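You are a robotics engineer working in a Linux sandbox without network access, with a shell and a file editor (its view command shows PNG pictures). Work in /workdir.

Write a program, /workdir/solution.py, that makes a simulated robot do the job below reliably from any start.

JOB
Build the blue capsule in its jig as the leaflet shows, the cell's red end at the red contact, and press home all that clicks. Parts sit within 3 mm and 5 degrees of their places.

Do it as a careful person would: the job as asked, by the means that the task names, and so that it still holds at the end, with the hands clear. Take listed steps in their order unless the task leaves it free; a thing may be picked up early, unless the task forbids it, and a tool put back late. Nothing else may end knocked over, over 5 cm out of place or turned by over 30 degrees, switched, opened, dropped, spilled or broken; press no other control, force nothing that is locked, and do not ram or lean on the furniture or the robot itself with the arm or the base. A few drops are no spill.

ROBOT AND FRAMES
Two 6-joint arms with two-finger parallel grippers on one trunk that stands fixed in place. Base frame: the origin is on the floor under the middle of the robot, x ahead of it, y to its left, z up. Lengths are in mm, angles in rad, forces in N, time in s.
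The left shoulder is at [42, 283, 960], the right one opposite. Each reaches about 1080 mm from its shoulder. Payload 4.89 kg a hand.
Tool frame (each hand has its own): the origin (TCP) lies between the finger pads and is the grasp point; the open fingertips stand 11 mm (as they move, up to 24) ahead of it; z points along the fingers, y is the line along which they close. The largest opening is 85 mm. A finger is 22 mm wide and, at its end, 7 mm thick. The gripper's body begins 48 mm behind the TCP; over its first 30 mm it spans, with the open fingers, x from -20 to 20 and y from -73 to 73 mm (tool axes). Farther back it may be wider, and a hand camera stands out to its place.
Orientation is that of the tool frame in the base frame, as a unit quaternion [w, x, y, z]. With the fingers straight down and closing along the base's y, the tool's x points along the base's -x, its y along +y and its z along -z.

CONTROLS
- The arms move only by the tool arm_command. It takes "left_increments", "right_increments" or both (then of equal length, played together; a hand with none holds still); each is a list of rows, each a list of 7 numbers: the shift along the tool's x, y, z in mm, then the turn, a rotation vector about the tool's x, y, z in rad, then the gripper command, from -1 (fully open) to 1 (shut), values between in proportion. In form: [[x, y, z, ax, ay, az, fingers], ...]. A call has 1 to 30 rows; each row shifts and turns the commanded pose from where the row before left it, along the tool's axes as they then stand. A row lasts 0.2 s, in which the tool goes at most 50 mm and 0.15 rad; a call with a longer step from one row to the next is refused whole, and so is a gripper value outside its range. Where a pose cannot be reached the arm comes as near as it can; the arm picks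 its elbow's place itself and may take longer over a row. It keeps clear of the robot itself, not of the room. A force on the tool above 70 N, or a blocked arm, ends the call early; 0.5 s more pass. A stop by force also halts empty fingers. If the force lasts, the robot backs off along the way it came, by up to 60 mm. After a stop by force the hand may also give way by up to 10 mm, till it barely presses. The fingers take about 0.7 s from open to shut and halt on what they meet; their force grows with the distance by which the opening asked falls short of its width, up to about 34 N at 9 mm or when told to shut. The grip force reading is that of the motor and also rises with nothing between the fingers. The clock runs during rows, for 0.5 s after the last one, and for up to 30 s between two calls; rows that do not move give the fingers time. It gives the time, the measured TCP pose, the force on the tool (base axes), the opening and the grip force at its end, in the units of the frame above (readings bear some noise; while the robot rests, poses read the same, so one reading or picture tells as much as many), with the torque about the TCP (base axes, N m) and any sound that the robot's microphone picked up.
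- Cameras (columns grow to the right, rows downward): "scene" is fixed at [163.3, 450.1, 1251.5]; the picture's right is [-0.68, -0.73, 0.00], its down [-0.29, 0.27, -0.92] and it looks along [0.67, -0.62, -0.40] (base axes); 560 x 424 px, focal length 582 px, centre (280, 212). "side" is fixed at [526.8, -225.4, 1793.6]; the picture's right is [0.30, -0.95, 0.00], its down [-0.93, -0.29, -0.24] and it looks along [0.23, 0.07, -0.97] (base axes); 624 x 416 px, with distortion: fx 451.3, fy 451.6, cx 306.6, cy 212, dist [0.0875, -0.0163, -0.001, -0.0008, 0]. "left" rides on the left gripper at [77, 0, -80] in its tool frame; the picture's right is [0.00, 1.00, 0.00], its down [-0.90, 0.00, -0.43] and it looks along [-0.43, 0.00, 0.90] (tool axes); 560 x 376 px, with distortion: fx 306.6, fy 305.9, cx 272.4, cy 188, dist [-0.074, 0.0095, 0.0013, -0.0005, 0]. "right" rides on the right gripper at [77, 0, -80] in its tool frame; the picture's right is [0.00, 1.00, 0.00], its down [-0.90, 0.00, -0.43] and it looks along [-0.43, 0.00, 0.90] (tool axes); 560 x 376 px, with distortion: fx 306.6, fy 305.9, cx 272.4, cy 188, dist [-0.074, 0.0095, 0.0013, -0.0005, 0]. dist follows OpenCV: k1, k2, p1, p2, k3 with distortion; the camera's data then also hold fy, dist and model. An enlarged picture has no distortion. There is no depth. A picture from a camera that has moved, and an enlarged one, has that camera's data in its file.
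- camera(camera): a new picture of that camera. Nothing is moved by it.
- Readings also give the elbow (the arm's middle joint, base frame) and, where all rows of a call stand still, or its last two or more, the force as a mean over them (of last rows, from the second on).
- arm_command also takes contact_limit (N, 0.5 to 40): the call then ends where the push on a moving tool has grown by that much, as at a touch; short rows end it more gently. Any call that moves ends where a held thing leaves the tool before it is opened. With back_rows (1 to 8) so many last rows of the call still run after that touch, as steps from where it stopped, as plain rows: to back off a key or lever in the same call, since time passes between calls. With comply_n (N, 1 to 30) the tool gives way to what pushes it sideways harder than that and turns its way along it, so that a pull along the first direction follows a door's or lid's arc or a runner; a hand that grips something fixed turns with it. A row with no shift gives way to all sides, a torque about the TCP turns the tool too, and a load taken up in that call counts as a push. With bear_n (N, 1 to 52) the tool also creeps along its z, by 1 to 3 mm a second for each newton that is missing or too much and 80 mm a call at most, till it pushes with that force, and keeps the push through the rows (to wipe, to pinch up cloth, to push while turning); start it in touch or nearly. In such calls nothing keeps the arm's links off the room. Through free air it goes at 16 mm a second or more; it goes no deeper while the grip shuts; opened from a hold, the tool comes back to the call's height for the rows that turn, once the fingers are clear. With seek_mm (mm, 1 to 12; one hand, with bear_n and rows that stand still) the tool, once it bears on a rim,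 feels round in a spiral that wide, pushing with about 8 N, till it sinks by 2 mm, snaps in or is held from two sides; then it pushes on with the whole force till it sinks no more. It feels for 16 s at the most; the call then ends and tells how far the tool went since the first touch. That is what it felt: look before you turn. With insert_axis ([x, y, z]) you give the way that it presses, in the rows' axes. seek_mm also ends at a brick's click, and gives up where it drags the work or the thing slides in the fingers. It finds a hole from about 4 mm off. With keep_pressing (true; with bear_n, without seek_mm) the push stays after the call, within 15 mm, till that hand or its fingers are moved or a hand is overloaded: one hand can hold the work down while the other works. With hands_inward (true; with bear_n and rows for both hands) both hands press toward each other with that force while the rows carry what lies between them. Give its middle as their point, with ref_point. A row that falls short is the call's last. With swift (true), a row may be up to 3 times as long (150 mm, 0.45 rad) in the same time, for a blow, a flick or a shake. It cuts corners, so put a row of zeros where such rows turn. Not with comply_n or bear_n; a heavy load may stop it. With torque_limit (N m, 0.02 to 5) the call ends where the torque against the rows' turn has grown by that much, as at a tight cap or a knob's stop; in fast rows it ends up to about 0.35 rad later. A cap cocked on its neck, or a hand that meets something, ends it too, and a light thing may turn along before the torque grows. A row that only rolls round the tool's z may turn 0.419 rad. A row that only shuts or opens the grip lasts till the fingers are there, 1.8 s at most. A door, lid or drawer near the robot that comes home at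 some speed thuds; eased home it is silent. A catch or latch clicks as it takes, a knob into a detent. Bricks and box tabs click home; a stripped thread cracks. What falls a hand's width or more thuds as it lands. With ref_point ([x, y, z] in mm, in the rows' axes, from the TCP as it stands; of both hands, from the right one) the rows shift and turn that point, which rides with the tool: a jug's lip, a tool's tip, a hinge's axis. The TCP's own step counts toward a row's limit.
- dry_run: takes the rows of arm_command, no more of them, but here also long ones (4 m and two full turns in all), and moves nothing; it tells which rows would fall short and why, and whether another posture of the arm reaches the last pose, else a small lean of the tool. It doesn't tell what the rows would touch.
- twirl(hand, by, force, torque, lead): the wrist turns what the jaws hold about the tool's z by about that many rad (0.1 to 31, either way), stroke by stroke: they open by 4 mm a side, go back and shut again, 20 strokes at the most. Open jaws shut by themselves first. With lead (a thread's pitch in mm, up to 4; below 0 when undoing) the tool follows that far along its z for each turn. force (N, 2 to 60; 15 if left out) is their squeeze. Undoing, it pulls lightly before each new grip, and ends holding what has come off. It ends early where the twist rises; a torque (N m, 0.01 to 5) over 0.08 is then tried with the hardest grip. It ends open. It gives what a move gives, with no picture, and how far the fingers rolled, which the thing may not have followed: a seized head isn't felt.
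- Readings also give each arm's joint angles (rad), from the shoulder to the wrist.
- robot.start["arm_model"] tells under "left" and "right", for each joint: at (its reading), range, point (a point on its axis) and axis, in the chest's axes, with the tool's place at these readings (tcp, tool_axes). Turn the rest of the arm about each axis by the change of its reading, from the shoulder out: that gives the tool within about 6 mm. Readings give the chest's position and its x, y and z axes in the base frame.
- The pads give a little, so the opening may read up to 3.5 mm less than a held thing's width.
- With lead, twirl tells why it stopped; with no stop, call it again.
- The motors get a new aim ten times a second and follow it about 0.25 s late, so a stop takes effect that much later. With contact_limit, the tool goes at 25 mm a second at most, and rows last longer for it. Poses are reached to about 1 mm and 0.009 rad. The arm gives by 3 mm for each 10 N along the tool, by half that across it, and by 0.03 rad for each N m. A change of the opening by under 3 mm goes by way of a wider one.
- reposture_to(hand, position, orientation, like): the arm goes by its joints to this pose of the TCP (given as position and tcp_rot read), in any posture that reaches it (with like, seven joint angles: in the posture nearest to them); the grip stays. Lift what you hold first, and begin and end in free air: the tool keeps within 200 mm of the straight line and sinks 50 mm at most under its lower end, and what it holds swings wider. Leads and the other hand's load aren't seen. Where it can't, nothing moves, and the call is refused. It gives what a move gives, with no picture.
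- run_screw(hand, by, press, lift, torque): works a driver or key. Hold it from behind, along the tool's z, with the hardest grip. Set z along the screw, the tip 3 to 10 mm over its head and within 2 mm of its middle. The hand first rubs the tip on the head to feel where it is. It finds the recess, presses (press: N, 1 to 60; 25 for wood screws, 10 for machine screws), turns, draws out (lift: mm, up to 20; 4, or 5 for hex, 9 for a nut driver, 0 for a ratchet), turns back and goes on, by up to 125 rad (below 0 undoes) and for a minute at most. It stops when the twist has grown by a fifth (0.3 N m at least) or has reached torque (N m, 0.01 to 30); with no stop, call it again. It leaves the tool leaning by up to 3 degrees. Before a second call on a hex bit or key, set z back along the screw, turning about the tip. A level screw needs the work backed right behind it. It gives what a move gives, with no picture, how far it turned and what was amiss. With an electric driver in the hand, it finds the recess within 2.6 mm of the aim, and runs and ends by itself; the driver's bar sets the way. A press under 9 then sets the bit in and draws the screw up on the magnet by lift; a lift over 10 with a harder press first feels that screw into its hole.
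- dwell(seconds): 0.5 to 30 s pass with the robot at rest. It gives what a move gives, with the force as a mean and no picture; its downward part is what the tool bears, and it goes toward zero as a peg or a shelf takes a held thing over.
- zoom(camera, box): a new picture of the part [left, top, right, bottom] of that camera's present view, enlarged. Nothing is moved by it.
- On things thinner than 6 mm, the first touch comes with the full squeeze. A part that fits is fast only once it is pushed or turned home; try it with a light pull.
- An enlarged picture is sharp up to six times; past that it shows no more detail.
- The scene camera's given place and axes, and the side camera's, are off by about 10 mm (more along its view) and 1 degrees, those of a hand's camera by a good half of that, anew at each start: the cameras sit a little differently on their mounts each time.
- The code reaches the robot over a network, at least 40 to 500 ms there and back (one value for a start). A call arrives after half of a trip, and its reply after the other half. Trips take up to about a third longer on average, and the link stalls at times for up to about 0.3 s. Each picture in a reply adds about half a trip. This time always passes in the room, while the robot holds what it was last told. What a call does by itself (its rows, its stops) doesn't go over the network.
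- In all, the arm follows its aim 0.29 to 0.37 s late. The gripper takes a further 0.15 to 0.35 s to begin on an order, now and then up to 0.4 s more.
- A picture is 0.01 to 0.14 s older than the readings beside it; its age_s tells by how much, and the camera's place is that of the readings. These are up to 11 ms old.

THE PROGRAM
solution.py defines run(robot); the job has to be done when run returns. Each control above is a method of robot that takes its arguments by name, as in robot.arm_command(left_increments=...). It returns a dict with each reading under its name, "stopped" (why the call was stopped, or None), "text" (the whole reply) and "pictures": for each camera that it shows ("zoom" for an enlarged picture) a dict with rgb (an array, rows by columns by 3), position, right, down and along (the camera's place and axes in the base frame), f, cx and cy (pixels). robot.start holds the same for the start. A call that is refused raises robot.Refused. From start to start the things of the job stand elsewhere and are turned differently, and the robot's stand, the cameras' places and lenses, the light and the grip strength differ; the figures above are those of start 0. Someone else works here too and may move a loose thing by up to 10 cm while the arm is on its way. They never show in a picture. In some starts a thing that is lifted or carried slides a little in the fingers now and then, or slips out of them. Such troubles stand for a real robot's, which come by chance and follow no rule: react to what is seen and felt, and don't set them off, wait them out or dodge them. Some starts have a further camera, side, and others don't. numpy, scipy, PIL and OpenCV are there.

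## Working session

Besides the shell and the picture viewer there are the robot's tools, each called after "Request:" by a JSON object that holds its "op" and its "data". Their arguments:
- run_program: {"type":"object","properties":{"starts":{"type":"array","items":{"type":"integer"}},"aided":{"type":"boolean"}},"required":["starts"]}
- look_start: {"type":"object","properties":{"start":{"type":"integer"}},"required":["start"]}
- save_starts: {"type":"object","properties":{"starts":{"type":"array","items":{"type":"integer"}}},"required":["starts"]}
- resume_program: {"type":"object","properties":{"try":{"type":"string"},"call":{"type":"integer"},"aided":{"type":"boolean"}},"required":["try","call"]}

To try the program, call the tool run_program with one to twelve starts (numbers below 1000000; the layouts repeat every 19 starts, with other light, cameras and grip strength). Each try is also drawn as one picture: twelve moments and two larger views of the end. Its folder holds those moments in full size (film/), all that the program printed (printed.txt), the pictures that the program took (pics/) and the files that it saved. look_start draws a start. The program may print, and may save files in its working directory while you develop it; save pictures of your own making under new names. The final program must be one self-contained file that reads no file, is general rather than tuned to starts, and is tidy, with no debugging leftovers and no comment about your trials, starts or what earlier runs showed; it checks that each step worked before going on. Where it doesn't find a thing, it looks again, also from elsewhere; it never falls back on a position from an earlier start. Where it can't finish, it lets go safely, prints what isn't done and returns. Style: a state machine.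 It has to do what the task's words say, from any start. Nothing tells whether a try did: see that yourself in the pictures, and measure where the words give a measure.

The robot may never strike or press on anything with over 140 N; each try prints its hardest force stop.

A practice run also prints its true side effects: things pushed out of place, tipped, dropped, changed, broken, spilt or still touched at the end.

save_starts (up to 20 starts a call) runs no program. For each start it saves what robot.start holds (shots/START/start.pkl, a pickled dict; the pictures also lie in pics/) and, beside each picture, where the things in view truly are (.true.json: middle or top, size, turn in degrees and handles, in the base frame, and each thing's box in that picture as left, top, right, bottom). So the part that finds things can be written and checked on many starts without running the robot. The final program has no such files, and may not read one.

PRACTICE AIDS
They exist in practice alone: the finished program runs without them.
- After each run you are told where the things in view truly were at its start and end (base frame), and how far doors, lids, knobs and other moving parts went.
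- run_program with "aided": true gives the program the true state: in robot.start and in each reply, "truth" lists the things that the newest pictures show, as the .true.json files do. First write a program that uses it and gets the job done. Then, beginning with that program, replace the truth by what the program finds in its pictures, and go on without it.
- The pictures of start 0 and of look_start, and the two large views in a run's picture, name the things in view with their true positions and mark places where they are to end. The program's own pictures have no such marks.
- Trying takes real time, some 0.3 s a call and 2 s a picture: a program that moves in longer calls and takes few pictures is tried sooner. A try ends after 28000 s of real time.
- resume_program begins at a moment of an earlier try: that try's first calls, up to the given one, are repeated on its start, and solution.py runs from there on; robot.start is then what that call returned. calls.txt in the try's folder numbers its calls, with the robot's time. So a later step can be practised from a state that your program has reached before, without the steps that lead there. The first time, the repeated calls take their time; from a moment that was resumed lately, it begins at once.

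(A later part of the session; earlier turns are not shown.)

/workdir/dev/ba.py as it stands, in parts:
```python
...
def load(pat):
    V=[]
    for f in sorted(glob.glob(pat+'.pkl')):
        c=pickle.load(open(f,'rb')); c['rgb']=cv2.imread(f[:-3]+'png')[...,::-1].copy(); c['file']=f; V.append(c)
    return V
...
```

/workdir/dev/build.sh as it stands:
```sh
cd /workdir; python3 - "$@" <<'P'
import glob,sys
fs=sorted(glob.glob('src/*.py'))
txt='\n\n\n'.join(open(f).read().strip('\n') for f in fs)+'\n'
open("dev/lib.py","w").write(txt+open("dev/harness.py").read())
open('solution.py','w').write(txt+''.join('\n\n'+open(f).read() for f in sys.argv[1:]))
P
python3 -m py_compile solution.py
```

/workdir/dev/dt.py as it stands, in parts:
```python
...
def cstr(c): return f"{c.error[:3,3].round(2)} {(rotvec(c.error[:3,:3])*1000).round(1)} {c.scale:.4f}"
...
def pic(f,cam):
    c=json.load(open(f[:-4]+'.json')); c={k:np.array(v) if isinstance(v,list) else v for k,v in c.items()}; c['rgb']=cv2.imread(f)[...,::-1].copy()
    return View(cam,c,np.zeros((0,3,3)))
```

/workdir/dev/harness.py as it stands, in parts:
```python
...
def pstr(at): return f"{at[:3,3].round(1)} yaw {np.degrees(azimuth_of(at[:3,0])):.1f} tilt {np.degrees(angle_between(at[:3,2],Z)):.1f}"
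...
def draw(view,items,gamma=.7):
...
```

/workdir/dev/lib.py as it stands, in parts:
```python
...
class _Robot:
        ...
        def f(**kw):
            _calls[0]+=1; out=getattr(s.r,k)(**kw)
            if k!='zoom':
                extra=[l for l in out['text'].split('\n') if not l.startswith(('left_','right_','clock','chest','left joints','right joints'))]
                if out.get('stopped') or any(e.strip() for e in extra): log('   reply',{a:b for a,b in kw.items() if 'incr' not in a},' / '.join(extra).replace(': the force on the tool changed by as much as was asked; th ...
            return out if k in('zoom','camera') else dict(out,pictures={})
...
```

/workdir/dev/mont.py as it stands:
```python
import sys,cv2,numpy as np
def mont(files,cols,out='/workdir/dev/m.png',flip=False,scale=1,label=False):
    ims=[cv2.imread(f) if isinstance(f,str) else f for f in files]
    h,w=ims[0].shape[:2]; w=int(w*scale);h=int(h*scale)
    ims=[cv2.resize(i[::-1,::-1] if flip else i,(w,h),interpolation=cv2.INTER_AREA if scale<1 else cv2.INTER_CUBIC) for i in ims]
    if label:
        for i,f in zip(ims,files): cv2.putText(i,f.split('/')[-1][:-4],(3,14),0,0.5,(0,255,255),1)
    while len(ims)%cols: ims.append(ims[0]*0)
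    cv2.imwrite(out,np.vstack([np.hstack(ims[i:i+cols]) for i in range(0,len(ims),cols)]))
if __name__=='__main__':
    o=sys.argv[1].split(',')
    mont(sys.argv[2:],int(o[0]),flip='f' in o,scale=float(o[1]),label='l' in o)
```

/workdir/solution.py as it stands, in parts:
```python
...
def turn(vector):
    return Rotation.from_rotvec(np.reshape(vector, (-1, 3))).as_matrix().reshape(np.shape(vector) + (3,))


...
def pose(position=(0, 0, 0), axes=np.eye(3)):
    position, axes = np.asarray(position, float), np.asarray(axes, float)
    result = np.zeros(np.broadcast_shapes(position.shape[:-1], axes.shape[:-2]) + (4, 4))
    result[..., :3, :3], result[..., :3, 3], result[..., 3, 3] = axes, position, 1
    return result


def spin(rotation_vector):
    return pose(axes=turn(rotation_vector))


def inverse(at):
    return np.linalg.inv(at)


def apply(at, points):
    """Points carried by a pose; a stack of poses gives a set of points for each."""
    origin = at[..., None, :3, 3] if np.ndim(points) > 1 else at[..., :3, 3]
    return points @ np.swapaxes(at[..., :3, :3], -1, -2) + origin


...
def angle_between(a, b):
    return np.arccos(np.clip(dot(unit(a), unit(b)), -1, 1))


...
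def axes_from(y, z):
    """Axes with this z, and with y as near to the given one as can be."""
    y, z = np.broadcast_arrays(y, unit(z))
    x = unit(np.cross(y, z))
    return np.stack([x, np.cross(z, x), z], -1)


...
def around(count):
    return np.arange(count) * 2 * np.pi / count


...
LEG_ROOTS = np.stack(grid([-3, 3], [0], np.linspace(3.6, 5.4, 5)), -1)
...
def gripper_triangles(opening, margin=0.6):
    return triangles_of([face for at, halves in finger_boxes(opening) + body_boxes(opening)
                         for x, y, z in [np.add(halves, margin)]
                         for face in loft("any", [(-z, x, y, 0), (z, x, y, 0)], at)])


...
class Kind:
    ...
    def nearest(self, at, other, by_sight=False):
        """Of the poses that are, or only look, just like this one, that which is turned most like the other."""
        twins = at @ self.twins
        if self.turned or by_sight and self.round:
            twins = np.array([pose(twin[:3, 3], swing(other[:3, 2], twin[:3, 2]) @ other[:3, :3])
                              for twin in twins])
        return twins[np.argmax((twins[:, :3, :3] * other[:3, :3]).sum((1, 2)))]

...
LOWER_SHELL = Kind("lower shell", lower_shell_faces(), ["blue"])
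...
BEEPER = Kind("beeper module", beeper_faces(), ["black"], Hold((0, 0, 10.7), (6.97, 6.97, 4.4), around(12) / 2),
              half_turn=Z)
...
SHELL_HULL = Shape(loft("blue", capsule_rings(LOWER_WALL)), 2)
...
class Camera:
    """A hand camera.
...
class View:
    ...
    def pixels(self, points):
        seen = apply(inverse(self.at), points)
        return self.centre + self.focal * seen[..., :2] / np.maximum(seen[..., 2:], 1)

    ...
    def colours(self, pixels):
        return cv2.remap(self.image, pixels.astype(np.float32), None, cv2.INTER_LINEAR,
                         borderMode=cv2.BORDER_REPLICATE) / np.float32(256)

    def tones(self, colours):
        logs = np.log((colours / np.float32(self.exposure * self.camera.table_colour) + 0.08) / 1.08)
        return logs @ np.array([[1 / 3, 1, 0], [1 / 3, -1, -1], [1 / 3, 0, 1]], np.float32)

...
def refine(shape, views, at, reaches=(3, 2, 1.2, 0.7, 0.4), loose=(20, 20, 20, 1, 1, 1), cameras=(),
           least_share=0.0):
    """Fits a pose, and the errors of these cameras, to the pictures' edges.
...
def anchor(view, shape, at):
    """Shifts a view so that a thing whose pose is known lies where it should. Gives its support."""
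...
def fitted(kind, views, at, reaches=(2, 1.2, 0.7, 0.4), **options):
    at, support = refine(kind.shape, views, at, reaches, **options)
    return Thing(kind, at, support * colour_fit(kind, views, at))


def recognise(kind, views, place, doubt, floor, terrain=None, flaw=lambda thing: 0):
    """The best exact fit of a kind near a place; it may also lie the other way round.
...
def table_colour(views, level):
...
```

Request:
{"op": "run_program", "data": {"starts": [202,203,204,205,206,207,208,209,210,211,212,213]}}

```text
start 202: the program ran to its end; ended at 900 s after 500 calls; force stops 0; side effects: none; picture: runs/036_start202/film.png
truly, at the start (base frame, mm): rubber buffer middle [926.0, 105.0, 776.0], turned 170.0 degrees; rubber buffer middle [973.0, 115.0, 758.0], turned -9.0 degrees; brass sensor middle [745.0, -242.0, 757.0], turned -76.0 degrees; drying cartridge middle [707.0, 126.0, 758.0], turned 75.0 degrees; logger board middle [851.0, -542.0, 747.0], turned -79.0 degrees; green cell middle [712.0, -104.0, 749.0], turned -24.0 degrees; radio module middle [759.0, 222.0, 748.0], turned 167.0 degrees; beeper module middle [969.0, -321.0, 748.0], turned -167.0 degrees; upper shell middle [989.0, -426.0, 753.0], turned 0.0 degrees; push pin middle [765.0, 7.0, 751.0], turned -53.0 degrees; push pin middle [720.0, -180.0, 751.0], turned -78.0 degrees; rubber bung middle [769.0, -294.0, 747.0], turned 25.0 degrees; kitting block middle [838.0, 120.0, 749.0], turned -90.0 degrees
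truly, at the end (base frame, mm): rubber buffer middle [858.0, -219.0, 769.0], turned -149.0 degrees; rubber buffer middle [858.0, -71.0, 769.0], turned -57.0 degrees; brass sensor middle [858.0, -173.0, 768.0], turned -114.0 degrees; drying cartridge middle [858.0, -197.0, 769.0], turned 140.0 degrees; logger board middle [858.0, -122.0, 782.0], turned -90.0 degrees; green cell middle [858.0, -121.0, 763.0], turned -90.0 degrees; radio module middle [859.0, -124.0, 786.0], turned -91.0 degrees; beeper module middle [860.0, -148.0, 786.0], turned 90.0 degrees; upper shell middle [858.0, -145.0, 787.0], turned 90.0 degrees; push pin middle [858.0, -71.0, 798.0], turned -61.0 degrees; push pin middle [858.0, -219.0, 798.0], turned -82.0 degrees; rubber bung middle [858.0, -145.0, 802.0], turned 34.0 degrees; kitting block middle [788.0, -390.0, 749.0], turned -90.0 degrees
pick: the cell slipped out of the fingers

start 203: the program ran to its end; ended at 964 s after 599 calls; force stops 0; side effects: none; picture: runs/036_start203/film.png
truly, at the start (base frame, mm): rubber buffer middle [802.0, 114.0, 776.0], turned 37.0 degrees; rubber buffer middle [853.0, 118.0, 776.0], turned 65.0 degrees; brass sensor middle [735.0, 58.0, 751.0], turned 115.0 degrees; drying cartridge middle [721.0, 165.0, 776.0], turned 144.0 degrees; logger board middle [752.0, -414.0, 765.0], turned -70.0 degrees; green cell middle [938.0, -88.0, 753.0], turned -21.0 degrees; radio module middle [984.0, -29.0, 748.0], turned 141.0 degrees; beeper module middle [793.0, -149.0, 748.0], turned -151.0 degrees; upper shell middle [920.0, -399.0, 753.0], turned 64.0 degrees; push pin middle [686.0, -213.0, 751.0], turned -140.0 degrees; push pin middle [800.0, -263.0, 750.0],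 turned 134.0 degrees; rubber bung middle [755.0, -492.0, 747.0], turned -162.0 degrees; kitting block middle [816.0, 160.0, 749.0], turned -65.0 degrees; kitting block middle [744.0, -387.0, 749.0], turned -89.0 degrees; lower shell middle [858.0, -145.0, 771.0], turned -90.0 degrees
truly, at the end (base frame, mm): rubber buffer middle [857.0, -219.0, 769.0], turned 94.0 degrees; rubber buffer middle [858.0, -71.0, 769.0], turned -20.0 degrees; brass sensor middle [858.0, -174.0, 768.0], turned -171.0 degrees; drying cartridge middle [858.0, -197.0, 769.0], turned 16.0 degrees; logger board middle [858.0, -122.0, 782.0], turned -90.0 degrees; green cell middle [858.0, -121.0, 763.0], turned -90.0 degrees; radio module middle [858.0, -124.0, 786.0], turned -90.0 degrees; beeper module middle [860.0, -147.0, 785.0], turned 90.0 degrees; upper shell middle [858.0, -145.0, 787.0], turned 90.0 degrees; push pin middle [858.0, -71.0, 798.0], turned -131.0 degrees; push pin middle [858.0, -219.0, 798.0], turned 133.0 degrees; rubber bung middle [858.0, -145.0, 802.0], turned -130.0 degrees; kitting block middle [744.0, -387.0, 749.0], turned -89.0 degrees
locate: the right arm finds no clear way

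start 204: the program ran to its end; ended at 878 s after 483 calls; force stops 0; side effects: none; picture: runs/036_start204/film.png
truly, at the start (base frame, mm): rubber buffer middle [901.0, -34.0, 752.0], turned 86.0 degrees; rubber buffer middle [749.0, 201.0, 776.0], turned 29.0 degrees; brass sensor middle [666.0, 194.0, 757.0], turned -120.0 degrees; drying cartridge middle [635.0, 128.0, 758.0], turned -129.0 degrees; logger board middle [652.0, -109.0, 747.0], turned -177.0 degrees; green cell middle [941.0, 259.0, 749.0], turned -84.0 degrees; radio module middle [704.0, -19.0, 748.0], turned -153.0 degrees; beeper module middle [840.0, -276.0, 748.0], turned 135.0 degrees; upper shell middle [957.0, -404.0, 753.0], turned 61.0 degrees; push pin middle [747.0, -34.0, 751.0], turned -115.0 degrees; push pin middle [667.0, -175.0, 751.0], turned -166.0 degrees; rubber bung middle [683.0, -483.0, 747.0], turned 5.0 degrees; kitting block middle [738.0, -340.0, 749.0], turned -90.0 degrees; kitting block middle [823.0, 212.0, 749.0], turned -73.0 degrees
truly, at the end (base frame, mm): rubber buffer middle [808.0, -169.0, 769.0], turned 121.0 degrees; rubber buffer middle [808.0, -21.0, 769.0], turned -49.0 degrees; brass sensor middle [808.0, -124.0, 768.0], turned -69.0 degrees; drying cartridge middle [808.0, -147.0, 769.0], turned -80.0 degrees; logger board middle [808.0, -72.0, 782.0], turned -90.0 degrees; green cell middle [808.0, -71.0, 763.0], turned -90.0 degrees; radio module middle [808.0, -74.0, 786.0], turned -91.0 degrees; beeper module middle [807.0, -100.0, 786.0], turned 151.0 degrees; upper shell middle [808.0, -95.0, 787.0], turned 90.0 degrees; push pin middle [808.0, -21.0, 798.0], turned -117.0 degrees; push pin middle [808.0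, -169.0, 798.0], turned -166.0 degrees; rubber bung middle [808.0, -95.0, 802.0], turned 32.0 degrees; kitting block middle [738.0, -340.0, 749.0], turned -90.0 degrees

start 205: the program ran to its end; ended at 1047 s after 493 calls; force stops 0; side effects: none; picture: runs/036_start205/film.png
truly, at the start (base frame, mm): rubber buffer middle [626.0, -99.0, 758.0], turned 154.0 degrees; rubber buffer middle [852.0, 151.0, 758.0], turned 3.0 degrees; brass sensor middle [712.0, -274.0, 757.0], turned -164.0 degrees; drying cartridge middle [600.0, -179.0, 758.0], turned 114.0 degrees; logger board middle [790.0, -552.0, 757.0], turned 2.0 degrees; green cell middle [790.0, -94.0, 749.0], turned 143.0 degrees; radio module middle [652.0, 100.0, 748.0], turned 151.0 degrees; beeper module middle [726.0, -582.0, 748.0], turned 81.0 degrees; upper shell middle [920.0, -597.0, 753.0], turned 87.0 degrees; push pin middle [948.0, -202.0, 751.0], turned -138.0 degrees; push pin middle [660.0, -279.0, 751.0], turned -109.0 degrees; rubber bung middle [736.0, -214.0, 748.0], turned -56.0 degrees; kitting block middle [716.0, -466.0, 749.0], turned -88.0 degrees; kitting block middle [788.0, 20.0, 749.0], turned -90.0 degrees; lower shell middle [808.0, -245.0, 771.0], turned -90.0 degrees
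truly, at the end (base frame, mm): rubber buffer middle [808.0, -319.0, 769.0], turned 53.0 degrees; rubber buffer middle [808.0, -171.0, 769.0], turned -120.0 degrees; brass sensor middle [808.0, -273.0, 768.0], turned -76.0 degrees; drying cartridge middle [808.0, -297.0, 769.0], turned 18.0 degrees; logger board middle [808.0, -222.0, 782.0], turned -90.0 degrees; green cell middle [808.0, -221.0, 763.0], turned -90.0 degrees; radio module middle [808.0, -224.0, 786.0], turned -91.0 degrees; beeper module middle [810.0, -248.0, 785.0], turned 90.0 degrees; upper shell middle [808.0, -245.0, 787.0], turned 90.0 degrees; push pin middle [808.0, -171.0, 798.0], turned -134.0 degrees; push pin middle [808.0, -319.0, 798.0], turned -114.0 degrees; rubber bung middle [808.0, -245.0, 802.0], turned -23.0 degrees; kitting block middle [716.0, -466.0, 749.0], turned -88.0 degrees

start 206: the program ran to its end; ended at 974 s after 481 calls; force stops 0; side effects: none; picture: runs/036_start206/film.png
truly, at the start (base frame, mm): rubber buffer middle [735.0, -122.0, 758.0], turned -135.0 degrees; rubber buffer middle [1039.0, -260.0, 758.0], turned -10.0 degrees; brass sensor middle [875.0, 165.0, 757.0], turned -18.0 degrees; drying cartridge middle [819.0, 121.0, 758.0], turned 49.0 degrees; logger board middle [866.0, -434.0, 763.0], turned -178.0 degrees; green cell middle [794.0, -143.0, 749.0], turned 127.0 degrees; radio module middle [900.0, -92.0, 748.0], turned -69.0 degrees; beeper module middle [733.0, -579.0, 760.0], turned -20.0 degrees; upper shell middle [986.0, -635.0, 753.0], turned -142.0 degrees; push pin middle [763.0, -381.0, 751.0], turned -116.0 degrees; push pin middle [764.0, -245.0, 751.0], turned -155.0 degrees; rubber bung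 middle [937.0, -492.0, 747.0], turned 51.0 degrees; kitting block middle [792.0, -500.0, 749.0], turned -88.0 degrees; lower shell middle [908.0, -245.0, 771.0], turned -90.0 degrees
truly, at the end (base frame, mm): rubber buffer middle [908.0, -171.0, 769.0], turned -64.0 degrees; rubber buffer middle [908.0, -320.0, 769.0], turned 76.0 degrees; brass sensor middle [908.0, -274.0, 768.0], turned -18.0 degrees; drying cartridge middle [908.0, -298.0, 769.0], turned -74.0 degrees; logger board middle [907.0, -223.0, 782.0], turned -90.0 degrees; green cell middle [908.0, -222.0, 763.0], turned -90.0 degrees; radio module middle [908.0, -225.0, 786.0], turned -91.0 degrees; beeper module middle [909.0, -248.0, 786.0], turned -90.0 degrees; upper shell middle [908.0, -246.0, 787.0], turned -90.0 degrees; push pin middle [908.0, -320.0, 798.0], turned -116.0 degrees; push pin middle [908.0, -172.0, 798.0], turned -152.0 degrees; rubber bung middle [908.0, -246.0, 802.0], turned 67.0 degrees; kitting block middle [792.0, -500.0, 749.0], turned -88.0 degrees

start 207: the program ran to its end; ended at 1327 s after 869 calls; force stops 0; side effects: none; picture: runs/036_start207/film.png
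truly, at the start (base frame, mm): rubber buffer middle [630.0, 45.0, 758.0], turned -170.0 degrees; rubber buffer middle [660.0, -27.0, 758.0], turned -97.0 degrees; brass sensor middle [721.0, -193.0, 751.0], turned 95.0 degrees; drying cartridge middle [688.0, 187.0, 758.0], turned 43.0 degrees; logger board middle [747.0, -378.0, 765.0], turned 166.0 degrees; green cell middle [700.0, -95.0, 749.0], turned 17.0 degrees; radio module middle [871.0, -49.0, 748.0], turned -77.0 degrees; beeper module middle [818.0, -549.0, 748.0], turned -14.0 degrees; upper shell middle [1041.0, -428.0, 753.0], turned 129.0 degrees; push pin middle [678.0, -207.0, 751.0], turned -20.0 degrees; push pin middle [893.0, -312.0, 751.0], turned -60.0 degrees; rubber bung middle [606.0, -477.0, 747.0], turned -122.0 degrees; kitting block middle [726.0, -434.0, 749.0], turned -73.0 degrees; lower shell middle [808.0, -195.0, 771.0], turned -90.0 degrees; kitting block middle [788.0, 70.0, 749.0], turned -90.0 degrees
truly, at the end (base frame, mm): rubber buffer middle [809.0, -122.0, 769.0], turned -102.0 degrees; rubber buffer middle [808.0, -270.0, 769.0], turned -29.0 degrees; brass sensor middle [808.0, -224.0, 768.0], turned 7.0 degrees; drying cartridge middle [808.0, -247.0, 769.0], turned 90.0 degrees; logger board middle [808.0, -172.0, 782.0], turned -90.0 degrees; green cell middle [808.0, -171.0, 763.0], turned -90.0 degrees; radio module middle [808.0, -174.0, 786.0], turned -90.0 degrees; beeper module middle [810.0, -199.0, 785.0], turned -90.0 degrees; upper shell middle [808.0, -195.0, 787.0], turned 90.0 degrees; push pin middle [808.0, -121.0, 798.0], turned -55.0 degrees; push pin middle [983.0, -342.0, 751.0], turned -26.0 degrees; rubber bung middle [606.0, -477.0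, 747.0], turned -122.0 degrees; kitting block middle [726.0, -434.0, 749.0], turned -73.0 degrees
pick: the cell slipped out of the fingers
carry: the right arm was stopped: stopped in row 12 (right hand): the held thing left the tool; the commanded pose is now the measured one
pick: the grip on the push pin failed
draw_near: there is no way to take the push pin
draw_near: there is no way to take the push pin
Not done: push pin, rubber bung

start 208: the program ran to its end; ended at 1235 s after 676 calls; force stops 0; side effects: none; picture: runs/036_start208/film.png
truly, at the start (base frame, mm): rubber buffer middle [632.0, 188.0, 758.0], turned 52.0 degrees; rubber buffer middle [828.0, 186.0, 769.0], turned 88.0 degrees; brass sensor middle [760.0, 48.0, 757.0], turned -146.0 degrees; drying cartridge middle [900.0, 112.0, 758.0], turned 110.0 degrees; logger board middle [699.0, -125.0, 747.0], turned 136.0 degrees; green cell middle [848.0, 63.0, 749.0], turned -161.0 degrees; radio module middle [704.0, -11.0, 748.0], turned -86.0 degrees; beeper module middle [925.0, -113.0, 748.0], turned -38.0 degrees; upper shell middle [799.0, -493.0, 753.0], turned -179.0 degrees; push pin middle [883.0, -56.0, 751.0], turned 128.0 degrees; push pin middle [621.0, -161.0, 751.0], turned -120.0 degrees; rubber bung middle [630.0, -7.0, 747.0], turned -73.0 degrees; kitting block middle [738.0, -340.0, 749.0], turned -90.0 degrees; lower shell middle [808.0, -95.0, 771.0], turned -90.0 degrees; kitting block middle [788.0, 170.0, 749.0], turned -90.0 degrees
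truly, at the end (base frame, mm): rubber buffer middle [808.0, -21.0, 769.0], turned 103.0 degrees; rubber buffer middle [808.0, -169.0, 769.0], turned -73.0 degrees; brass sensor middle [807.0, -123.0, 768.0], turned 99.0 degrees; drying cartridge middle [808.0, -147.0, 769.0], turned 28.0 degrees; logger board middle [808.0, -72.0, 782.0], turned -90.0 degrees; green cell middle [808.0, -71.0, 763.0], turned -90.0 degrees; radio module middle [808.0, -74.0, 786.0], turned -90.0 degrees; beeper module middle [810.0, -99.0, 785.0], turned -90.0 degrees; upper shell middle [808.0, -95.0, 787.0], turned -90.0 degrees; push pin middle [808.0, -21.0, 798.0], turned 130.0 degrees; push pin middle [808.0, -169.0, 798.0], turned -124.0 degrees; rubber bung middle [808.0, -95.0, 802.0], turned 137.0 degrees; kitting block middle [738.0, -340.0, 749.0], turned -90.0 degrees
insert: the upper shell met something over its seat
carry: the right arm was stopped: stopped in row 13 (right hand): the held thing left the tool; the commanded pose is now the measured one

start 209: the program ran to its end; ended at 846 s after 493 calls; force stops 0; side effects: none; picture: runs/036_start209/film.png
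truly, at the start (base frame, mm): rubber buffer middle [615.0, -27.0, 758.0], turned 18.0 degrees; rubber buffer middle [715.0, 38.0, 751.0], turned -3.0 degrees; brass sensor middle [852.0, 198.0, 775.0], turned 17.0 degrees; drying cartridge middle [649.0, 29.0, 758.0], turned 145.0 degrees; logger board middle [913.0, -192.0, 747.0], turned -29.0 degrees; green cell middle [799.0, 17.0, 749.0], turned -173.0 degrees; radio module middle [713.0, -78.0, 748.0], turned -85.0 degrees; beeper module middle [645.0, -265.0, 748.0], turned 18.0 degrees; upper shell middle [969.0, -460.0, 753.0], turned -49.0 degrees; push pin middle [922.0, -129.0, 751.0], turned 17.0 degrees; push pin middle [629.0, -323.0, 751.0], turned 170.0 degrees; rubber bung middle [823.0, -457.0, 747.0], turned -17.0 degrees; kitting block middle [738.0, -390.0, 749.0], turned -90.0 degrees; kitting block middle [784.0, 145.0, 749.0], turned -93.0 degrees; lower shell middle [808.0, -145.0, 771.0], turned -90.0 degrees
truly, at the end (base frame, mm): rubber buffer middle [808.0, -219.0, 769.0], turned 78.0 degrees; rubber buffer middle [808.0, -71.0, 769.0], turned 117.0 degrees; brass sensor middle [808.0, -174.0, 768.0], turned -32.0 degrees; drying cartridge middle [808.0, -197.0, 769.0], turned -148.0 degrees; logger board middle [807.0, -122.0, 782.0], turned -90.0 degrees; green cell middle [808.0, -121.0, 763.0], turned -90.0 degrees; radio module middle [807.0, -124.0, 786.0], turned -90.0 degrees; beeper module middle [810.0, -148.0, 785.0], turned -90.0 degrees; upper shell middle [808.0, -145.0, 787.0], turned -90.0 degrees; push pin middle [808.0, -71.0, 798.0], turned 18.0 degrees; push pin middle [808.0, -219.0, 798.0], turned 174.0 degrees; rubber bung middle [808.0, -145.0, 802.0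], turned 11.0 degrees; kitting block middle [738.0, -390.0, 749.0], turned -90.0 degrees

start 210: the program ran to its end; ended at 824 s after 498 calls; force stops 0; side effects: none; picture: runs/036_start210/film.png
truly, at the start (base frame, mm): rubber buffer middle [820.0, 296.0, 758.0], turned -39.0 degrees; rubber buffer middle [694.0, 57.0, 758.0], turned -89.0 degrees; brass sensor middle [775.0, 289.0, 757.0], turned -112.0 degrees; drying cartridge middle [800.0, 38.0, 758.0], turned -95.0 degrees; logger board middle [624.0, -292.0, 765.0], turned -172.0 degrees; green cell middle [892.0, 56.0, 749.0], turned -111.0 degrees; radio module middle [922.0, -28.0, 748.0], turned -120.0 degrees; beeper module middle [928.0, -176.0, 748.0], turned -76.0 degrees; upper shell middle [914.0, -421.0, 753.0], turned -167.0 degrees; push pin middle [706.0, -63.0, 751.0], turned 147.0 degrees; push pin middle [716.0, -460.0, 751.0], turned -176.0 degrees; rubber bung middle [925.0, -233.0, 747.0], turned 73.0 degrees; kitting block middle [691.0, -332.0, 749.0], turned -82.0 degrees; lower shell middle [808.0, -95.0, 771.0], turned -90.0 degrees; kitting block middle [787.0, 172.0, 749.0], turned -89.0 degrees
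truly, at the end (base frame, mm): rubber buffer middle [808.0, -21.0, 769.0], turned -122.0 degrees; rubber buffer middle [808.0, -169.0, 769.0], turned -30.0 degrees; brass sensor middle [808.0, -124.0, 768.0], turned 164.0 degrees; drying cartridge middle [808.0, -147.0, 769.0], turned -77.0 degrees; logger board middle [808.0, -72.0, 782.0], turned -90.0 degrees; green cell middle [808.0, -71.0, 763.0], turned -90.0 degrees; radio module middle [808.0, -74.0, 786.0], turned -91.0 degrees; beeper module middle [810.0, -98.0, 785.0], turned -90.0 degrees; upper shell middle [808.0, -95.0, 787.0], turned -90.0 degrees; push pin middle [808.0, -21.0, 798.0], turned 146.0 degrees; push pin middle [808.0, -169.0, 798.0], turned -160.0 degrees; rubber bung middle [808.0, -95.0, 802.0], turned 90.0 degrees; kitting block middle [691.0, -332.0, 749.0], turned -82.0 degrees
carry: the right arm was stopped: stopped in row 7 (right hand): the held thing left the tool; the commanded pose is now the measured one

start 211: the program ran to its end; ended at 1034 s after 523 calls; force stops 0; side effects: none; picture: runs/036_start211/film.png
truly, at the start (base frame, mm): rubber buffer middle [678.0, -43.0, 758.0], turned -123.0 degrees; rubber buffer middle [864.0, 58.0, 758.0], turned 37.0 degrees; brass sensor middle [647.0, 117.0, 757.0], turned 33.0 degrees; drying cartridge middle [905.0, -107.0, 747.0], turned 75.0 degrees; logger board middle [932.0, -199.0, 747.0], turned 89.0 degrees; green cell middle [932.0, 181.0, 749.0], turned -110.0 degrees; radio module middle [652.0, 58.0, 748.0], turned -102.0 degrees; beeper module middle [717.0, -83.0, 748.0], turned 103.0 degrees; upper shell middle [875.0, -397.0, 753.0], turned -96.0 degrees; push pin middle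 [702.0, -142.0, 751.0], turned 87.0 degrees; push pin middle [947.0, -273.0, 751.0], turned -107.0 degrees; rubber bung middle [700.0, -263.0, 747.0], turned -56.0 degrees; kitting block middle [738.0, -390.0, 749.0], turned -90.0 degrees; lower shell middle [808.0, -145.0, 771.0], turned -90.0 degrees; kitting block middle [784.0, 144.0, 749.0], turned -81.0 degrees
truly, at the end (base frame, mm): rubber buffer middle [808.0, -219.0, 769.0], turned -53.0 degrees; rubber buffer middle [808.0, -71.0, 769.0], turned -31.0 degrees; brass sensor middle [808.0, -174.0, 768.0], turned -100.0 degrees; drying cartridge middle [808.0, -198.0, 769.0], turned -144.0 degrees; logger board middle [808.0, -123.0, 782.0], turned -90.0 degrees; green cell middle [808.0, -121.0, 763.0], turned -90.0 degrees; radio module middle [808.0, -125.0, 786.0], turned -90.0 degrees; beeper module middle [810.0, -148.0, 785.0], turned 90.0 degrees; upper shell middle [808.0, -145.0, 787.0], turned -90.0 degrees; push pin middle [808.0, -71.0, 798.0], turned 87.0 degrees; push pin middle [808.0, -219.0, 798.0], turned -108.0 degrees; rubber bung middle [808.0, -145.0, 802.0], turned -46.0 degrees; kitting block middle [738.0, -390.0, 749.0], turned -90.0 degrees

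start 212: the program ran to its end; ended at 1030 s after 518 calls; force stops 0; side effects: none; picture: runs/036_start212/film.png
truly, at the start (base frame, mm): rubber buffer middle [935.0, -116.0, 758.0], turned -113.0 degrees; rubber buffer middle [916.0, 206.0, 751.0], turned 80.0 degrees; brass sensor middle [824.0, 9.0, 757.0], turned 143.0 degrees; drying cartridge middle [681.0, 28.0, 758.0], turned -21.0 degrees; logger board middle [763.0, -202.0, 747.0], turned -2.0 degrees; green cell middle [798.0, 271.0, 749.0], turned -48.0 degrees; radio module middle [780.0, -50.0, 748.0], turned -41.0 degrees; beeper module middle [703.0, -246.0, 748.0], turned -117.0 degrees; upper shell middle [970.0, -384.0, 753.0], turned -92.0 degrees; push pin middle [775.0, -131.0, 751.0], turned 107.0 degrees; push pin middle [1000.0, -209.0, 751.0], turned 24.0 degrees; rubber bung middle [661.0, -364.0, 747.0], turned 119.0 degrees; kitting block middle [788.0, -390.0, 749.0], turned -90.0 degrees; kitting block middle [781.0, 161.0, 749.0], turned -102.0 degrees; lower shell middle [858.0, -145.0, 771.0], turned -90.0 degrees
truly, at the end (base frame, mm): rubber buffer middle [858.0, -218.0, 769.0], turned -38.0 degrees; rubber buffer middle [858.0, -70.0, 769.0], turned -63.0 degrees; brass sensor middle [858.0, -173.0, 768.0], turned 96.0 degrees; drying cartridge middle [858.0, -197.0, 769.0], turned -139.0 degrees; logger board middle [858.0, -122.0, 782.0], turned -90.0 degrees; green cell middle [858.0, -121.0, 763.0], turned -90.0 degrees; radio module middle [858.0, -124.0, 786.0], turned -90.0 degrees; beeper module middle [860.0, -148.0, 786.0], turned -90.0 degrees; upper shell middle [858.0, -145.0, 787.0], turned -90.0 degrees; push pin middle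 [858.0, -71.0, 798.0], turned 108.0 degrees; push pin middle [858.0, -219.0, 798.0], turned 28.0 degrees; rubber bung middle [858.0, -145.0, 802.0], turned 139.0 degrees; kitting block middle [788.0, -390.0, 749.0], turned -90.0 degrees

start 213: the program ran to its end; ended at 919 s after 576 calls; force stops 0; side effects: none; picture: runs/036_start213/film.png
truly, at the start (base frame, mm): rubber buffer middle [915.0, -7.0, 758.0], turned -173.0 degrees; rubber buffer middle [915.0, -53.0, 758.0], turned 140.0 degrees; brass sensor middle [794.0, -6.0, 757.0], turned -57.0 degrees; drying cartridge middle [677.0, 122.0, 758.0], turned 174.0 degrees; logger board middle [627.0, -341.0, 747.0], turned 68.0 degrees; green cell middle [633.0, 6.0, 749.0], turned 49.0 degrees; radio module middle [883.0, -138.0, 748.0], turned -17.0 degrees; beeper module middle [819.0, -523.0, 748.0], turned -38.0 degrees; upper shell middle [881.0, -388.0, 753.0], turned -103.0 degrees; push pin middle [878.0, 203.0, 756.0], turned 164.0 degrees; push pin middle [714.0, -486.0, 751.0], turned 160.0 degrees; rubber bung middle [621.0, -436.0, 747.0], turned -150.0 degrees; kitting block middle [838.0, 113.0, 749.0], turned -88.0 degrees; lower shell middle [808.0, -145.0, 771.0], turned -90.0 degrees; kitting block middle [738.0, -390.0, 749.0], turned -90.0 degrees
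truly, at the end (base frame, mm): rubber buffer middle [808.0, -71.0, 769.0], turned 133.0 degrees; rubber buffer middle [808.0, -219.0, 769.0], turned -144.0 degrees; brass sensor middle [808.0, -174.0, 768.0], turned -153.0 degrees; drying cartridge middle [808.0, -197.0, 769.0], turned -133.0 degrees; logger board middle [808.0, -122.0, 782.0], turned -90.0 degrees; green cell middle [808.0, -121.0, 763.0], turned -90.0 degrees; radio module middle [808.0, -124.0, 786.0], turned -91.0 degrees; beeper module middle [810.0, -148.0, 785.0], turned -90.0 degrees; upper shell middle [808.0, -145.0, 787.0], turned -90.0 degrees; push pin middle [808.0, -71.0, 798.0], turned 142.0 degrees; push pin middle [808.0, -219.0, 798.0], turned 163.0 degrees; rubber bung middle [808.0, -145.0, 802.0], turned -127.0 degrees; kitting block middle [738.0, -390.0, 749.0], turned -90.0 degrees
pick: the push pin is no longer where it was
```

```bash
cd /workdir; cat dev/spin_guard.txt; ls runs/036_start204; head -c 600 runs/036_start204/calls.txt; echo; grep -n "seek" runs/036_start204/calls.txt | cut -c1-200; sed -n 290,372p runs/036_start204/calls.txt | cut -c1-170
```

```text
nohup: failed to run command 'setsid': No such file or directory
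calls.txt
film
film.png
pics
printed.txt
solution.py
1 2.2 s arm_command
2 4.6 s arm_command
3 7.7 s arm_command
4 7.9 s zoom
5 10.2 s arm_command
6 10.3 s zoom
7 13.8 s arm_command
8 16.6 s arm_command
9 16.7 s zoom
10 18.8 s arm_command
11 18.9 s zoom
12 24.3 s arm_command
13 24.5 s zoom
14 28.2 s arm_command
15 28.3 s zoom
16 31.2 s arm_command
17 31.4 s zoom
18 34.1 s arm_command
19 34.2 s zoom
20 38.7 s arm_command
21 38.9 s zoom
22 42.0 s arm_command
23 42.1 s zoom
24 46.2 s arm_command
25 46.4 s zoom
26 48.7 s arm_command
27 48.9 s zoom
28 53.4 s arm_command
29 53.5 s zoom
30 59.1 s arm_command
31 63.7 s arm_command
32 63.9 s zoom
33 67.2
290 507.0 s zoom
291 508.4 s arm_command
292 509.8 s arm_command
293 511.2 s arm_command
294 512.3 s arm_command
295 513.7 s arm_command
296 515.1 s arm_command
297 517.4 s arm_command
298 518.7 s arm_command
299 520.5 s arm_command
300 520.7 s zoom
301 520.9 s zoom
302 524.9 s arm_command
303 527.7 s arm_command
304 527.9 s zoom
305 531.0 s arm_command
306 531.2 s zoom
307 533.3 s arm_command
308 533.4 s zoom
309 542.2 s arm_command
310 542.3 s zoom
311 543.8 s arm_command
312 545.2 s arm_command
313 546.3 s arm_command
314 547.9 s arm_command
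315 549.5 s arm_command
316 554.1 s arm_command
317 558.4 s arm_command
318 558.5 s zoom
319 558.8 s zoom
320 561.5 s arm_command
321 561.6 s zoom
322 561.9 s zoom
323 564.4 s arm_command
324 564.6 s zoom
325 564.8 s zoom
326 568.5 s arm_command
327 571.3 s arm_command
328 575.3 s arm_command
329 575.5 s zoom
330 575.8 s zoom
331 577.4 s arm_command
332 578.8 s arm_command
333 579.9 s arm_command
334 581.1 s arm_command
335 583.6 s arm_command
336 592.1 s arm_command
337 602.7 s arm_command
338 604.1 s arm_command
339 605.9 s arm_command
340 609.9 s arm_command
341 612.3 s arm_command
342 612.5 s zoom
343 615.6 s arm_command
344 615.8 s zoom
345 617.8 s arm_command
346 618.0 s zoom
347 625.4 s arm_command
348 625.5 s zoom
349 627.0 s arm_command
350 628.4 s arm_command
351 629.5 s arm_command
352 630.9 s arm_command
353 632.4 s arm_command
354 635.9 s arm_command
355 640.5 s arm_command
356 640.7 s zoom
357 641.0 s zoom
358 642.6 s arm_command
359 644.0 s arm_command
360 645.2 s arm_command
361 646.3 s arm_command
362 649.4 s arm_command
363 651.3 s arm_command
364 653.8 s arm_command
365 655.2 s arm_command
366 656.9 s arm_command
367 661.0 s arm_command
368 664.6 s arm_command
369 664.7 s zoom
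370 668.2 s arm_command
371 668.4 s zoom
372 673.1 s arm_command
```

View /workdir/runs/036_start207/film.png

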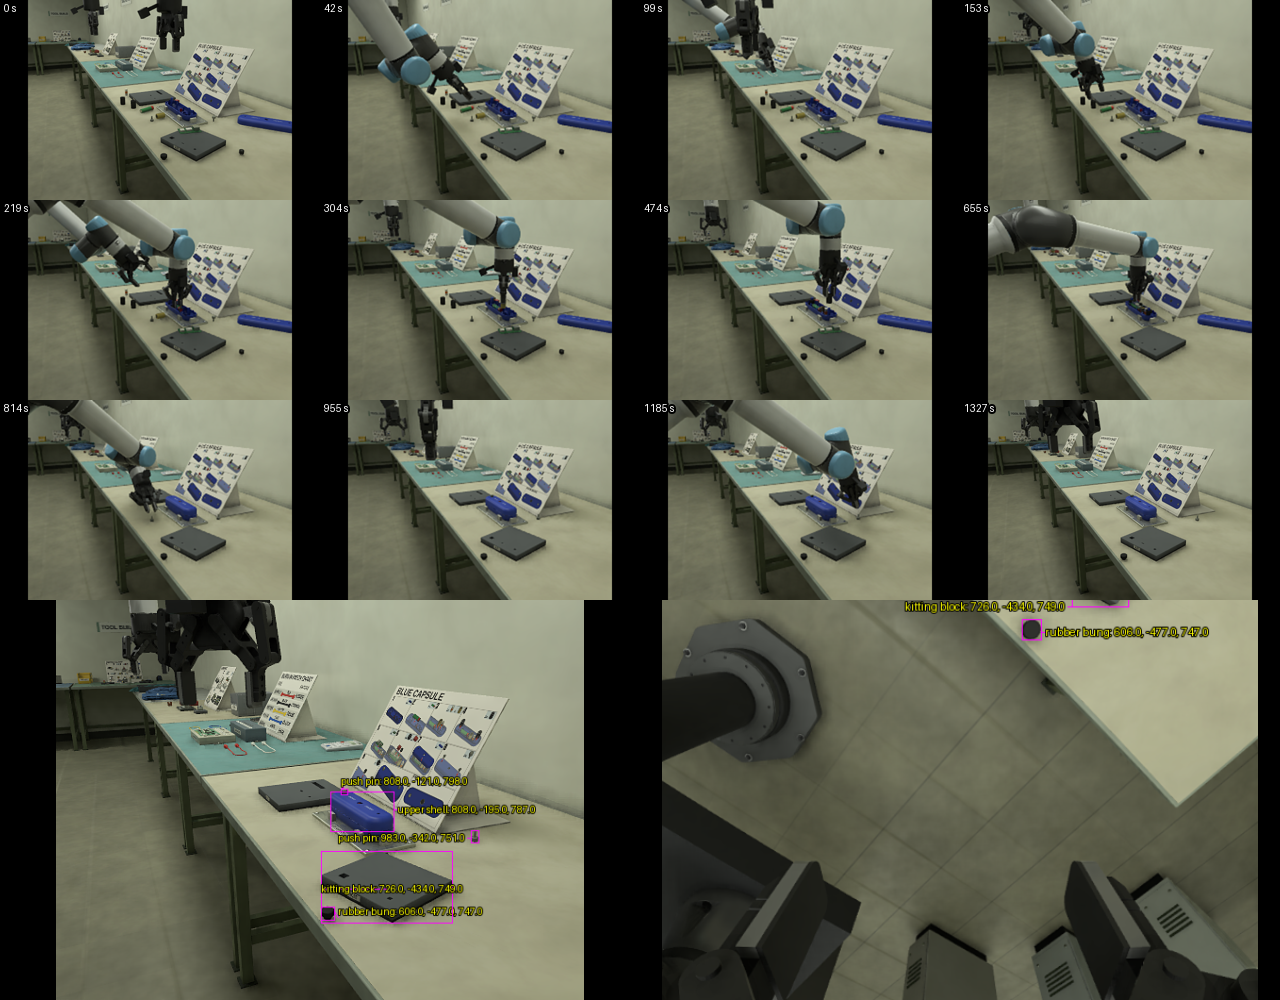

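```bash
cd /workdir; export OMP_NUM_THREADS=1; ls runs/036_start204/pics | sed -n 1,6p; ls runs/036_start204/pics | grep -E "^3(1[89]|2|3|5[67])" | grep png | tr '\n' ' '; D=runs/036_start204/pics; python dev/mont.py "3,0.8" $D/319_zoom.png $D/322_zoom.png $D/325_zoom.png $D/329_zoom.png $D/330_zoom.png $D/357_zoom.png
```

```text
000_left.json
000_left.png
000_right.json
000_right.png
000_scene.json
000_scene.png
319_zoom.png 321_zoom.png 330_zoom.png 331_zoom.png [ WARN:0@0.023] global loadsave.cpp:275 findDecoder imread_('runs/036_start204/pics/322_zoom.png'): can't open/read file: check file path/integrity
[ WARN:0@0.023] global loadsave.cpp:275 findDecoder imread_('runs/036_start204/pics/325_zoom.png'): can't open/read file: check file path/integrity
[ WARN:0@0.023] global loadsave.cpp:275 findDecoder imread_('runs/036_start204/pics/329_zoom.png'): can't open/read file: check file path/integrity
[ WARN:0@0.030] global loadsave.cpp:275 findDecoder imread_('runs/036_start204/pics/357_zoom.png'): can't open/read file: check file path/integrity
Traceback (most recent call last):
  File "/workdir/dev/mont.py", line 12, in <module>
    mont(sys.argv[2:],int(o[0]),flip='f' in o,scale=float(o[1]),label='l' in o)
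    ~~~~^^^^^^^^^^^^^^^^^^^^^^^^^^^^^^^^^^^^^^^^^^^^^^^^^^^^^^^^^^^^^^^^^^^^^^^
  File "/workdir/dev/mont.py", line 5, in mont
    ims=[cv2.resize(i[::-1,::-1] if flip else i,(w,h),interpolation=cv2.INTER_AREA if scale<1 else cv2.INTER_CUBIC) for i in ims]
         ~~~~~~~~~~^^^^^^^^^^^^^^^^^^^^^^^^^^^^^^^^^^^^^^^^^^^^^^^^^^^^^^^^^^^^^^^^^^^^^^^^^^^^^^^^^^^^^^^^^^^^^^^^
cv2.error: OpenCV(4.12.0) /io/opencv/modules/imgproc/src/resize.cpp:4208: error: (-215:Assertion failed) !ssize.empty() in function 'resize'
```

View /workdir/dev/m.png

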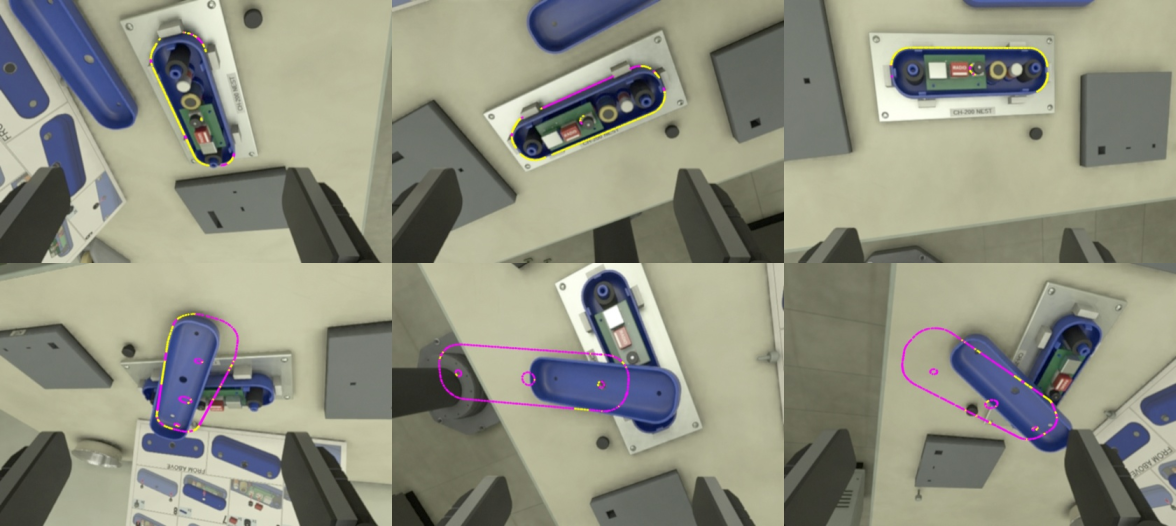

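```bash
cd /workdir; export OMP_NUM_THREADS=1; cat >> dev/dt.py <<'P'
def zooms(run):
    calls=[int(l.split()[0]) for l in open(run+'/calls.txt') if 'zoom' in l]
    fs=sorted(glob.glob(run+'/pics/*_zoom.png'),key=lambda f:int(f.split('/')[-1][:-9])); assert len(fs)==len(calls),(len(fs),len(calls))
    return dict(zip(calls,fs))
P
cd dev; python - <<'P'
from dt import *
z=zooms('/workdir/runs/036_start204'); mont([z[c] for c in (319,322,325,329,330,357)],3,scale=.8)
P
```

```text
(no output)
```

View /workdir/dev/m.png

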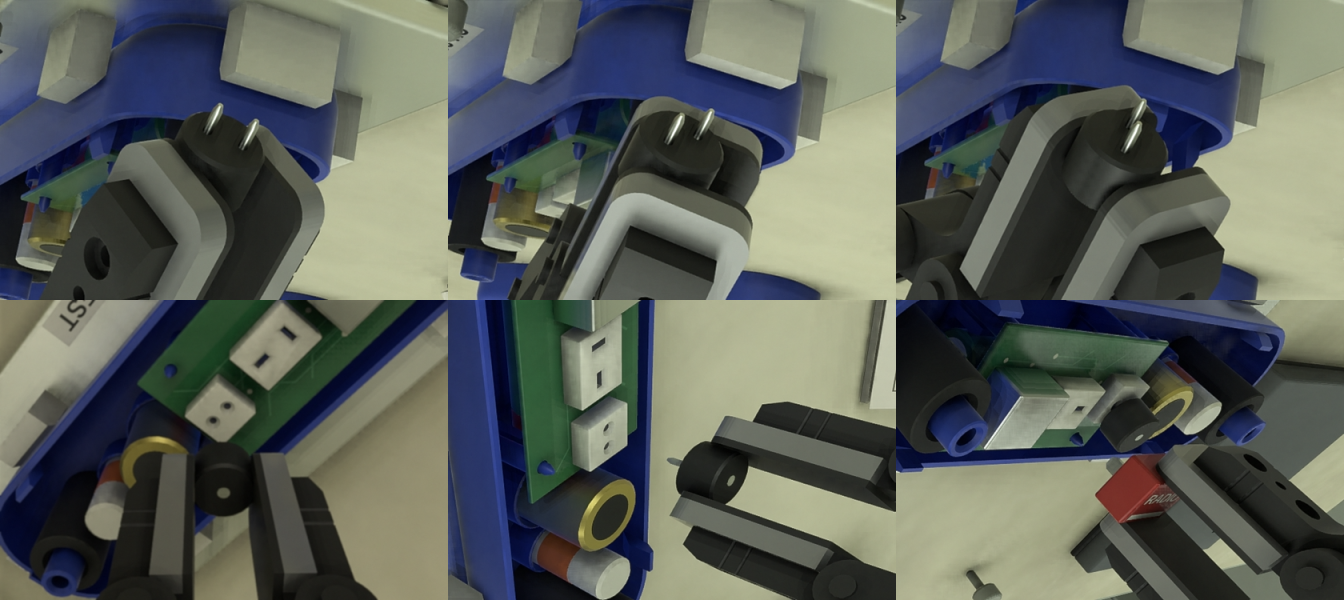

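```bash
cd /workdir; export OMP_NUM_THREADS=1; bash dev/build.sh dev/harness.py dev/drops.py; cp dev/clean_v2.py solution.py; cat >> dev/dt.py <<'P'
def recal(run,shell_xy):
    """cameras (right, left) and shell pose of a run without logs"""
    z=zooms(run); fs=list(z.values()); cams=[]; shell=None
    for i,name in enumerate(('right','left')):
        c=json.load(open(f'{run}/pics/000_{name}.json')); c['rgb']=cv2.imread(f'{run}/pics/000_{name}.png')[...,::-1]; cam=Camera(c)
        cam.table_colour=table_colour([pic(f,cam) for f in fs[2-2*i:4-2*i]],750)
        vs=[pic(f,cam) for f in fs[4+9*i:13+9*i]]
        for v in vs: v.hands=v.screens=apply(v.tool,gripper_triangles(85))
        at=pose([*shell_xy,748],turn(-Z*np.pi/2))
        at,_=refine(SHELL_HULL,vs,at,(28,22,17,13,10,7,5,3),cameras=[cam]); at,_=refine(LOWER_SHELL.shape,vs,at,(3,2,1,.7),cameras=[cam]); at,s=refine(LOWER_SHELL.shape,vs,at,(2,1,.7,.5,.3,.3),cameras=[cam])
        shell=at if shell is None else shell; cam.offset+=apply(shell,LOWER_SHELL.shape.middle)-apply(at,LOWER_SHELL.shape.middle); cams.append(cam); print(name,round(s,2),cstr(cam))
    return z,cams,shell
P
cat > dev/t40.py <<'P'
from dt import *
z,cams,shell=recal('/workdir/runs/036_start204',(808,-95)); ims=[]
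spins=spin(around(120)[:,None]*Z/2); held=None
for a,b in ((318,319),(321,322),(324,325),(329,330)):
    vs=[pic(z[a],cams[0]),pic(z[b],cams[1])]; tool=vs[0].tool
    for v in vs: v.hands=v.screens=np.r_[apply(tool,gripper_triangles(14)),apply(vs[1].tool,gripper_triangles(85))]
    if held is None: held=pose([0,0,30.5],axes_from(Y,-Z))
    t=fitted(BEEPER,vs,tool@held,(3,2,1.2,.7,.4)); r=recognise(BEEPER,vs,apply(tool@held,BEEPER.shape.middle),10,-np.inf)
    print(pstr(tool),'|',pstr(inverse(tool)@t.at),round(t.grade,2),'|',pstr(inverse(tool)@r.at),round(r.grade,2))
    at=BEEPER.nearest(t.at,tool@held,True); held=inverse(tool)@at
    print(' anchor',anchor(vs[1],BEEPER.shape,at), 'view angle',angle_between(vs[1].eye-at[:3,3],at[:3,2]))
    roots=vs[1].pixels(apply(at@spins,LEG_ROOTS)); br=vs[1].tones(vs[1].colours(roots))[...,0].mean(1); k=ndimage.gaussian_filter1d(br,4,mode='wrap').argmax()
    print(' ',k*1.5,br[::6].round(1))
    if a==318: k0=k
    print('  world',pstr(at@spins[k0]))
    ims.append(np.vstack([draw(v,[(BEEPER.shape,at@spins[k0])]) for v in vs]))
cv2.imwrite('/workdir/dev/m.png',cv2.resize(np.hstack(ims),None,fx=.75,fy=.75))
P
python dev/t40.py
```

```text
Traceback (most recent call last):
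  File "/workdir/dev/t40.py", line 2, in <module>
    z,cams,shell=recal('/workdir/runs/036_start204',(808,-95)); ims=[]
                 ~~~~~^^^^^^^^^^^^^^^^^^^^^^^^^^^^^^^^^^^^^^^^
  File "/workdir/dev/dt.py", line 67, in recal
    shell=at if shell is None else shell; cam.offset+=apply(shell,LOWER_SHELL.shape.middle)-apply(at,LOWER_SHELL.shape.middle); cams.append(cam); print(name,round(s,2),cstr(cam))
                                                                                                                                                                        ~~~~^^^^^
  File "/workdir/dev/dt.py", line 48, in cstr
    def cstr(c): return f"{c.error[:3,3].round(2)} {(rotvec(c.error[:3,:3])*1000).round(1)} {c.scale:.4f}"
                                                                                             ^^^^^^^
AttributeError: 'Camera' object has no attribute 'scale'
```

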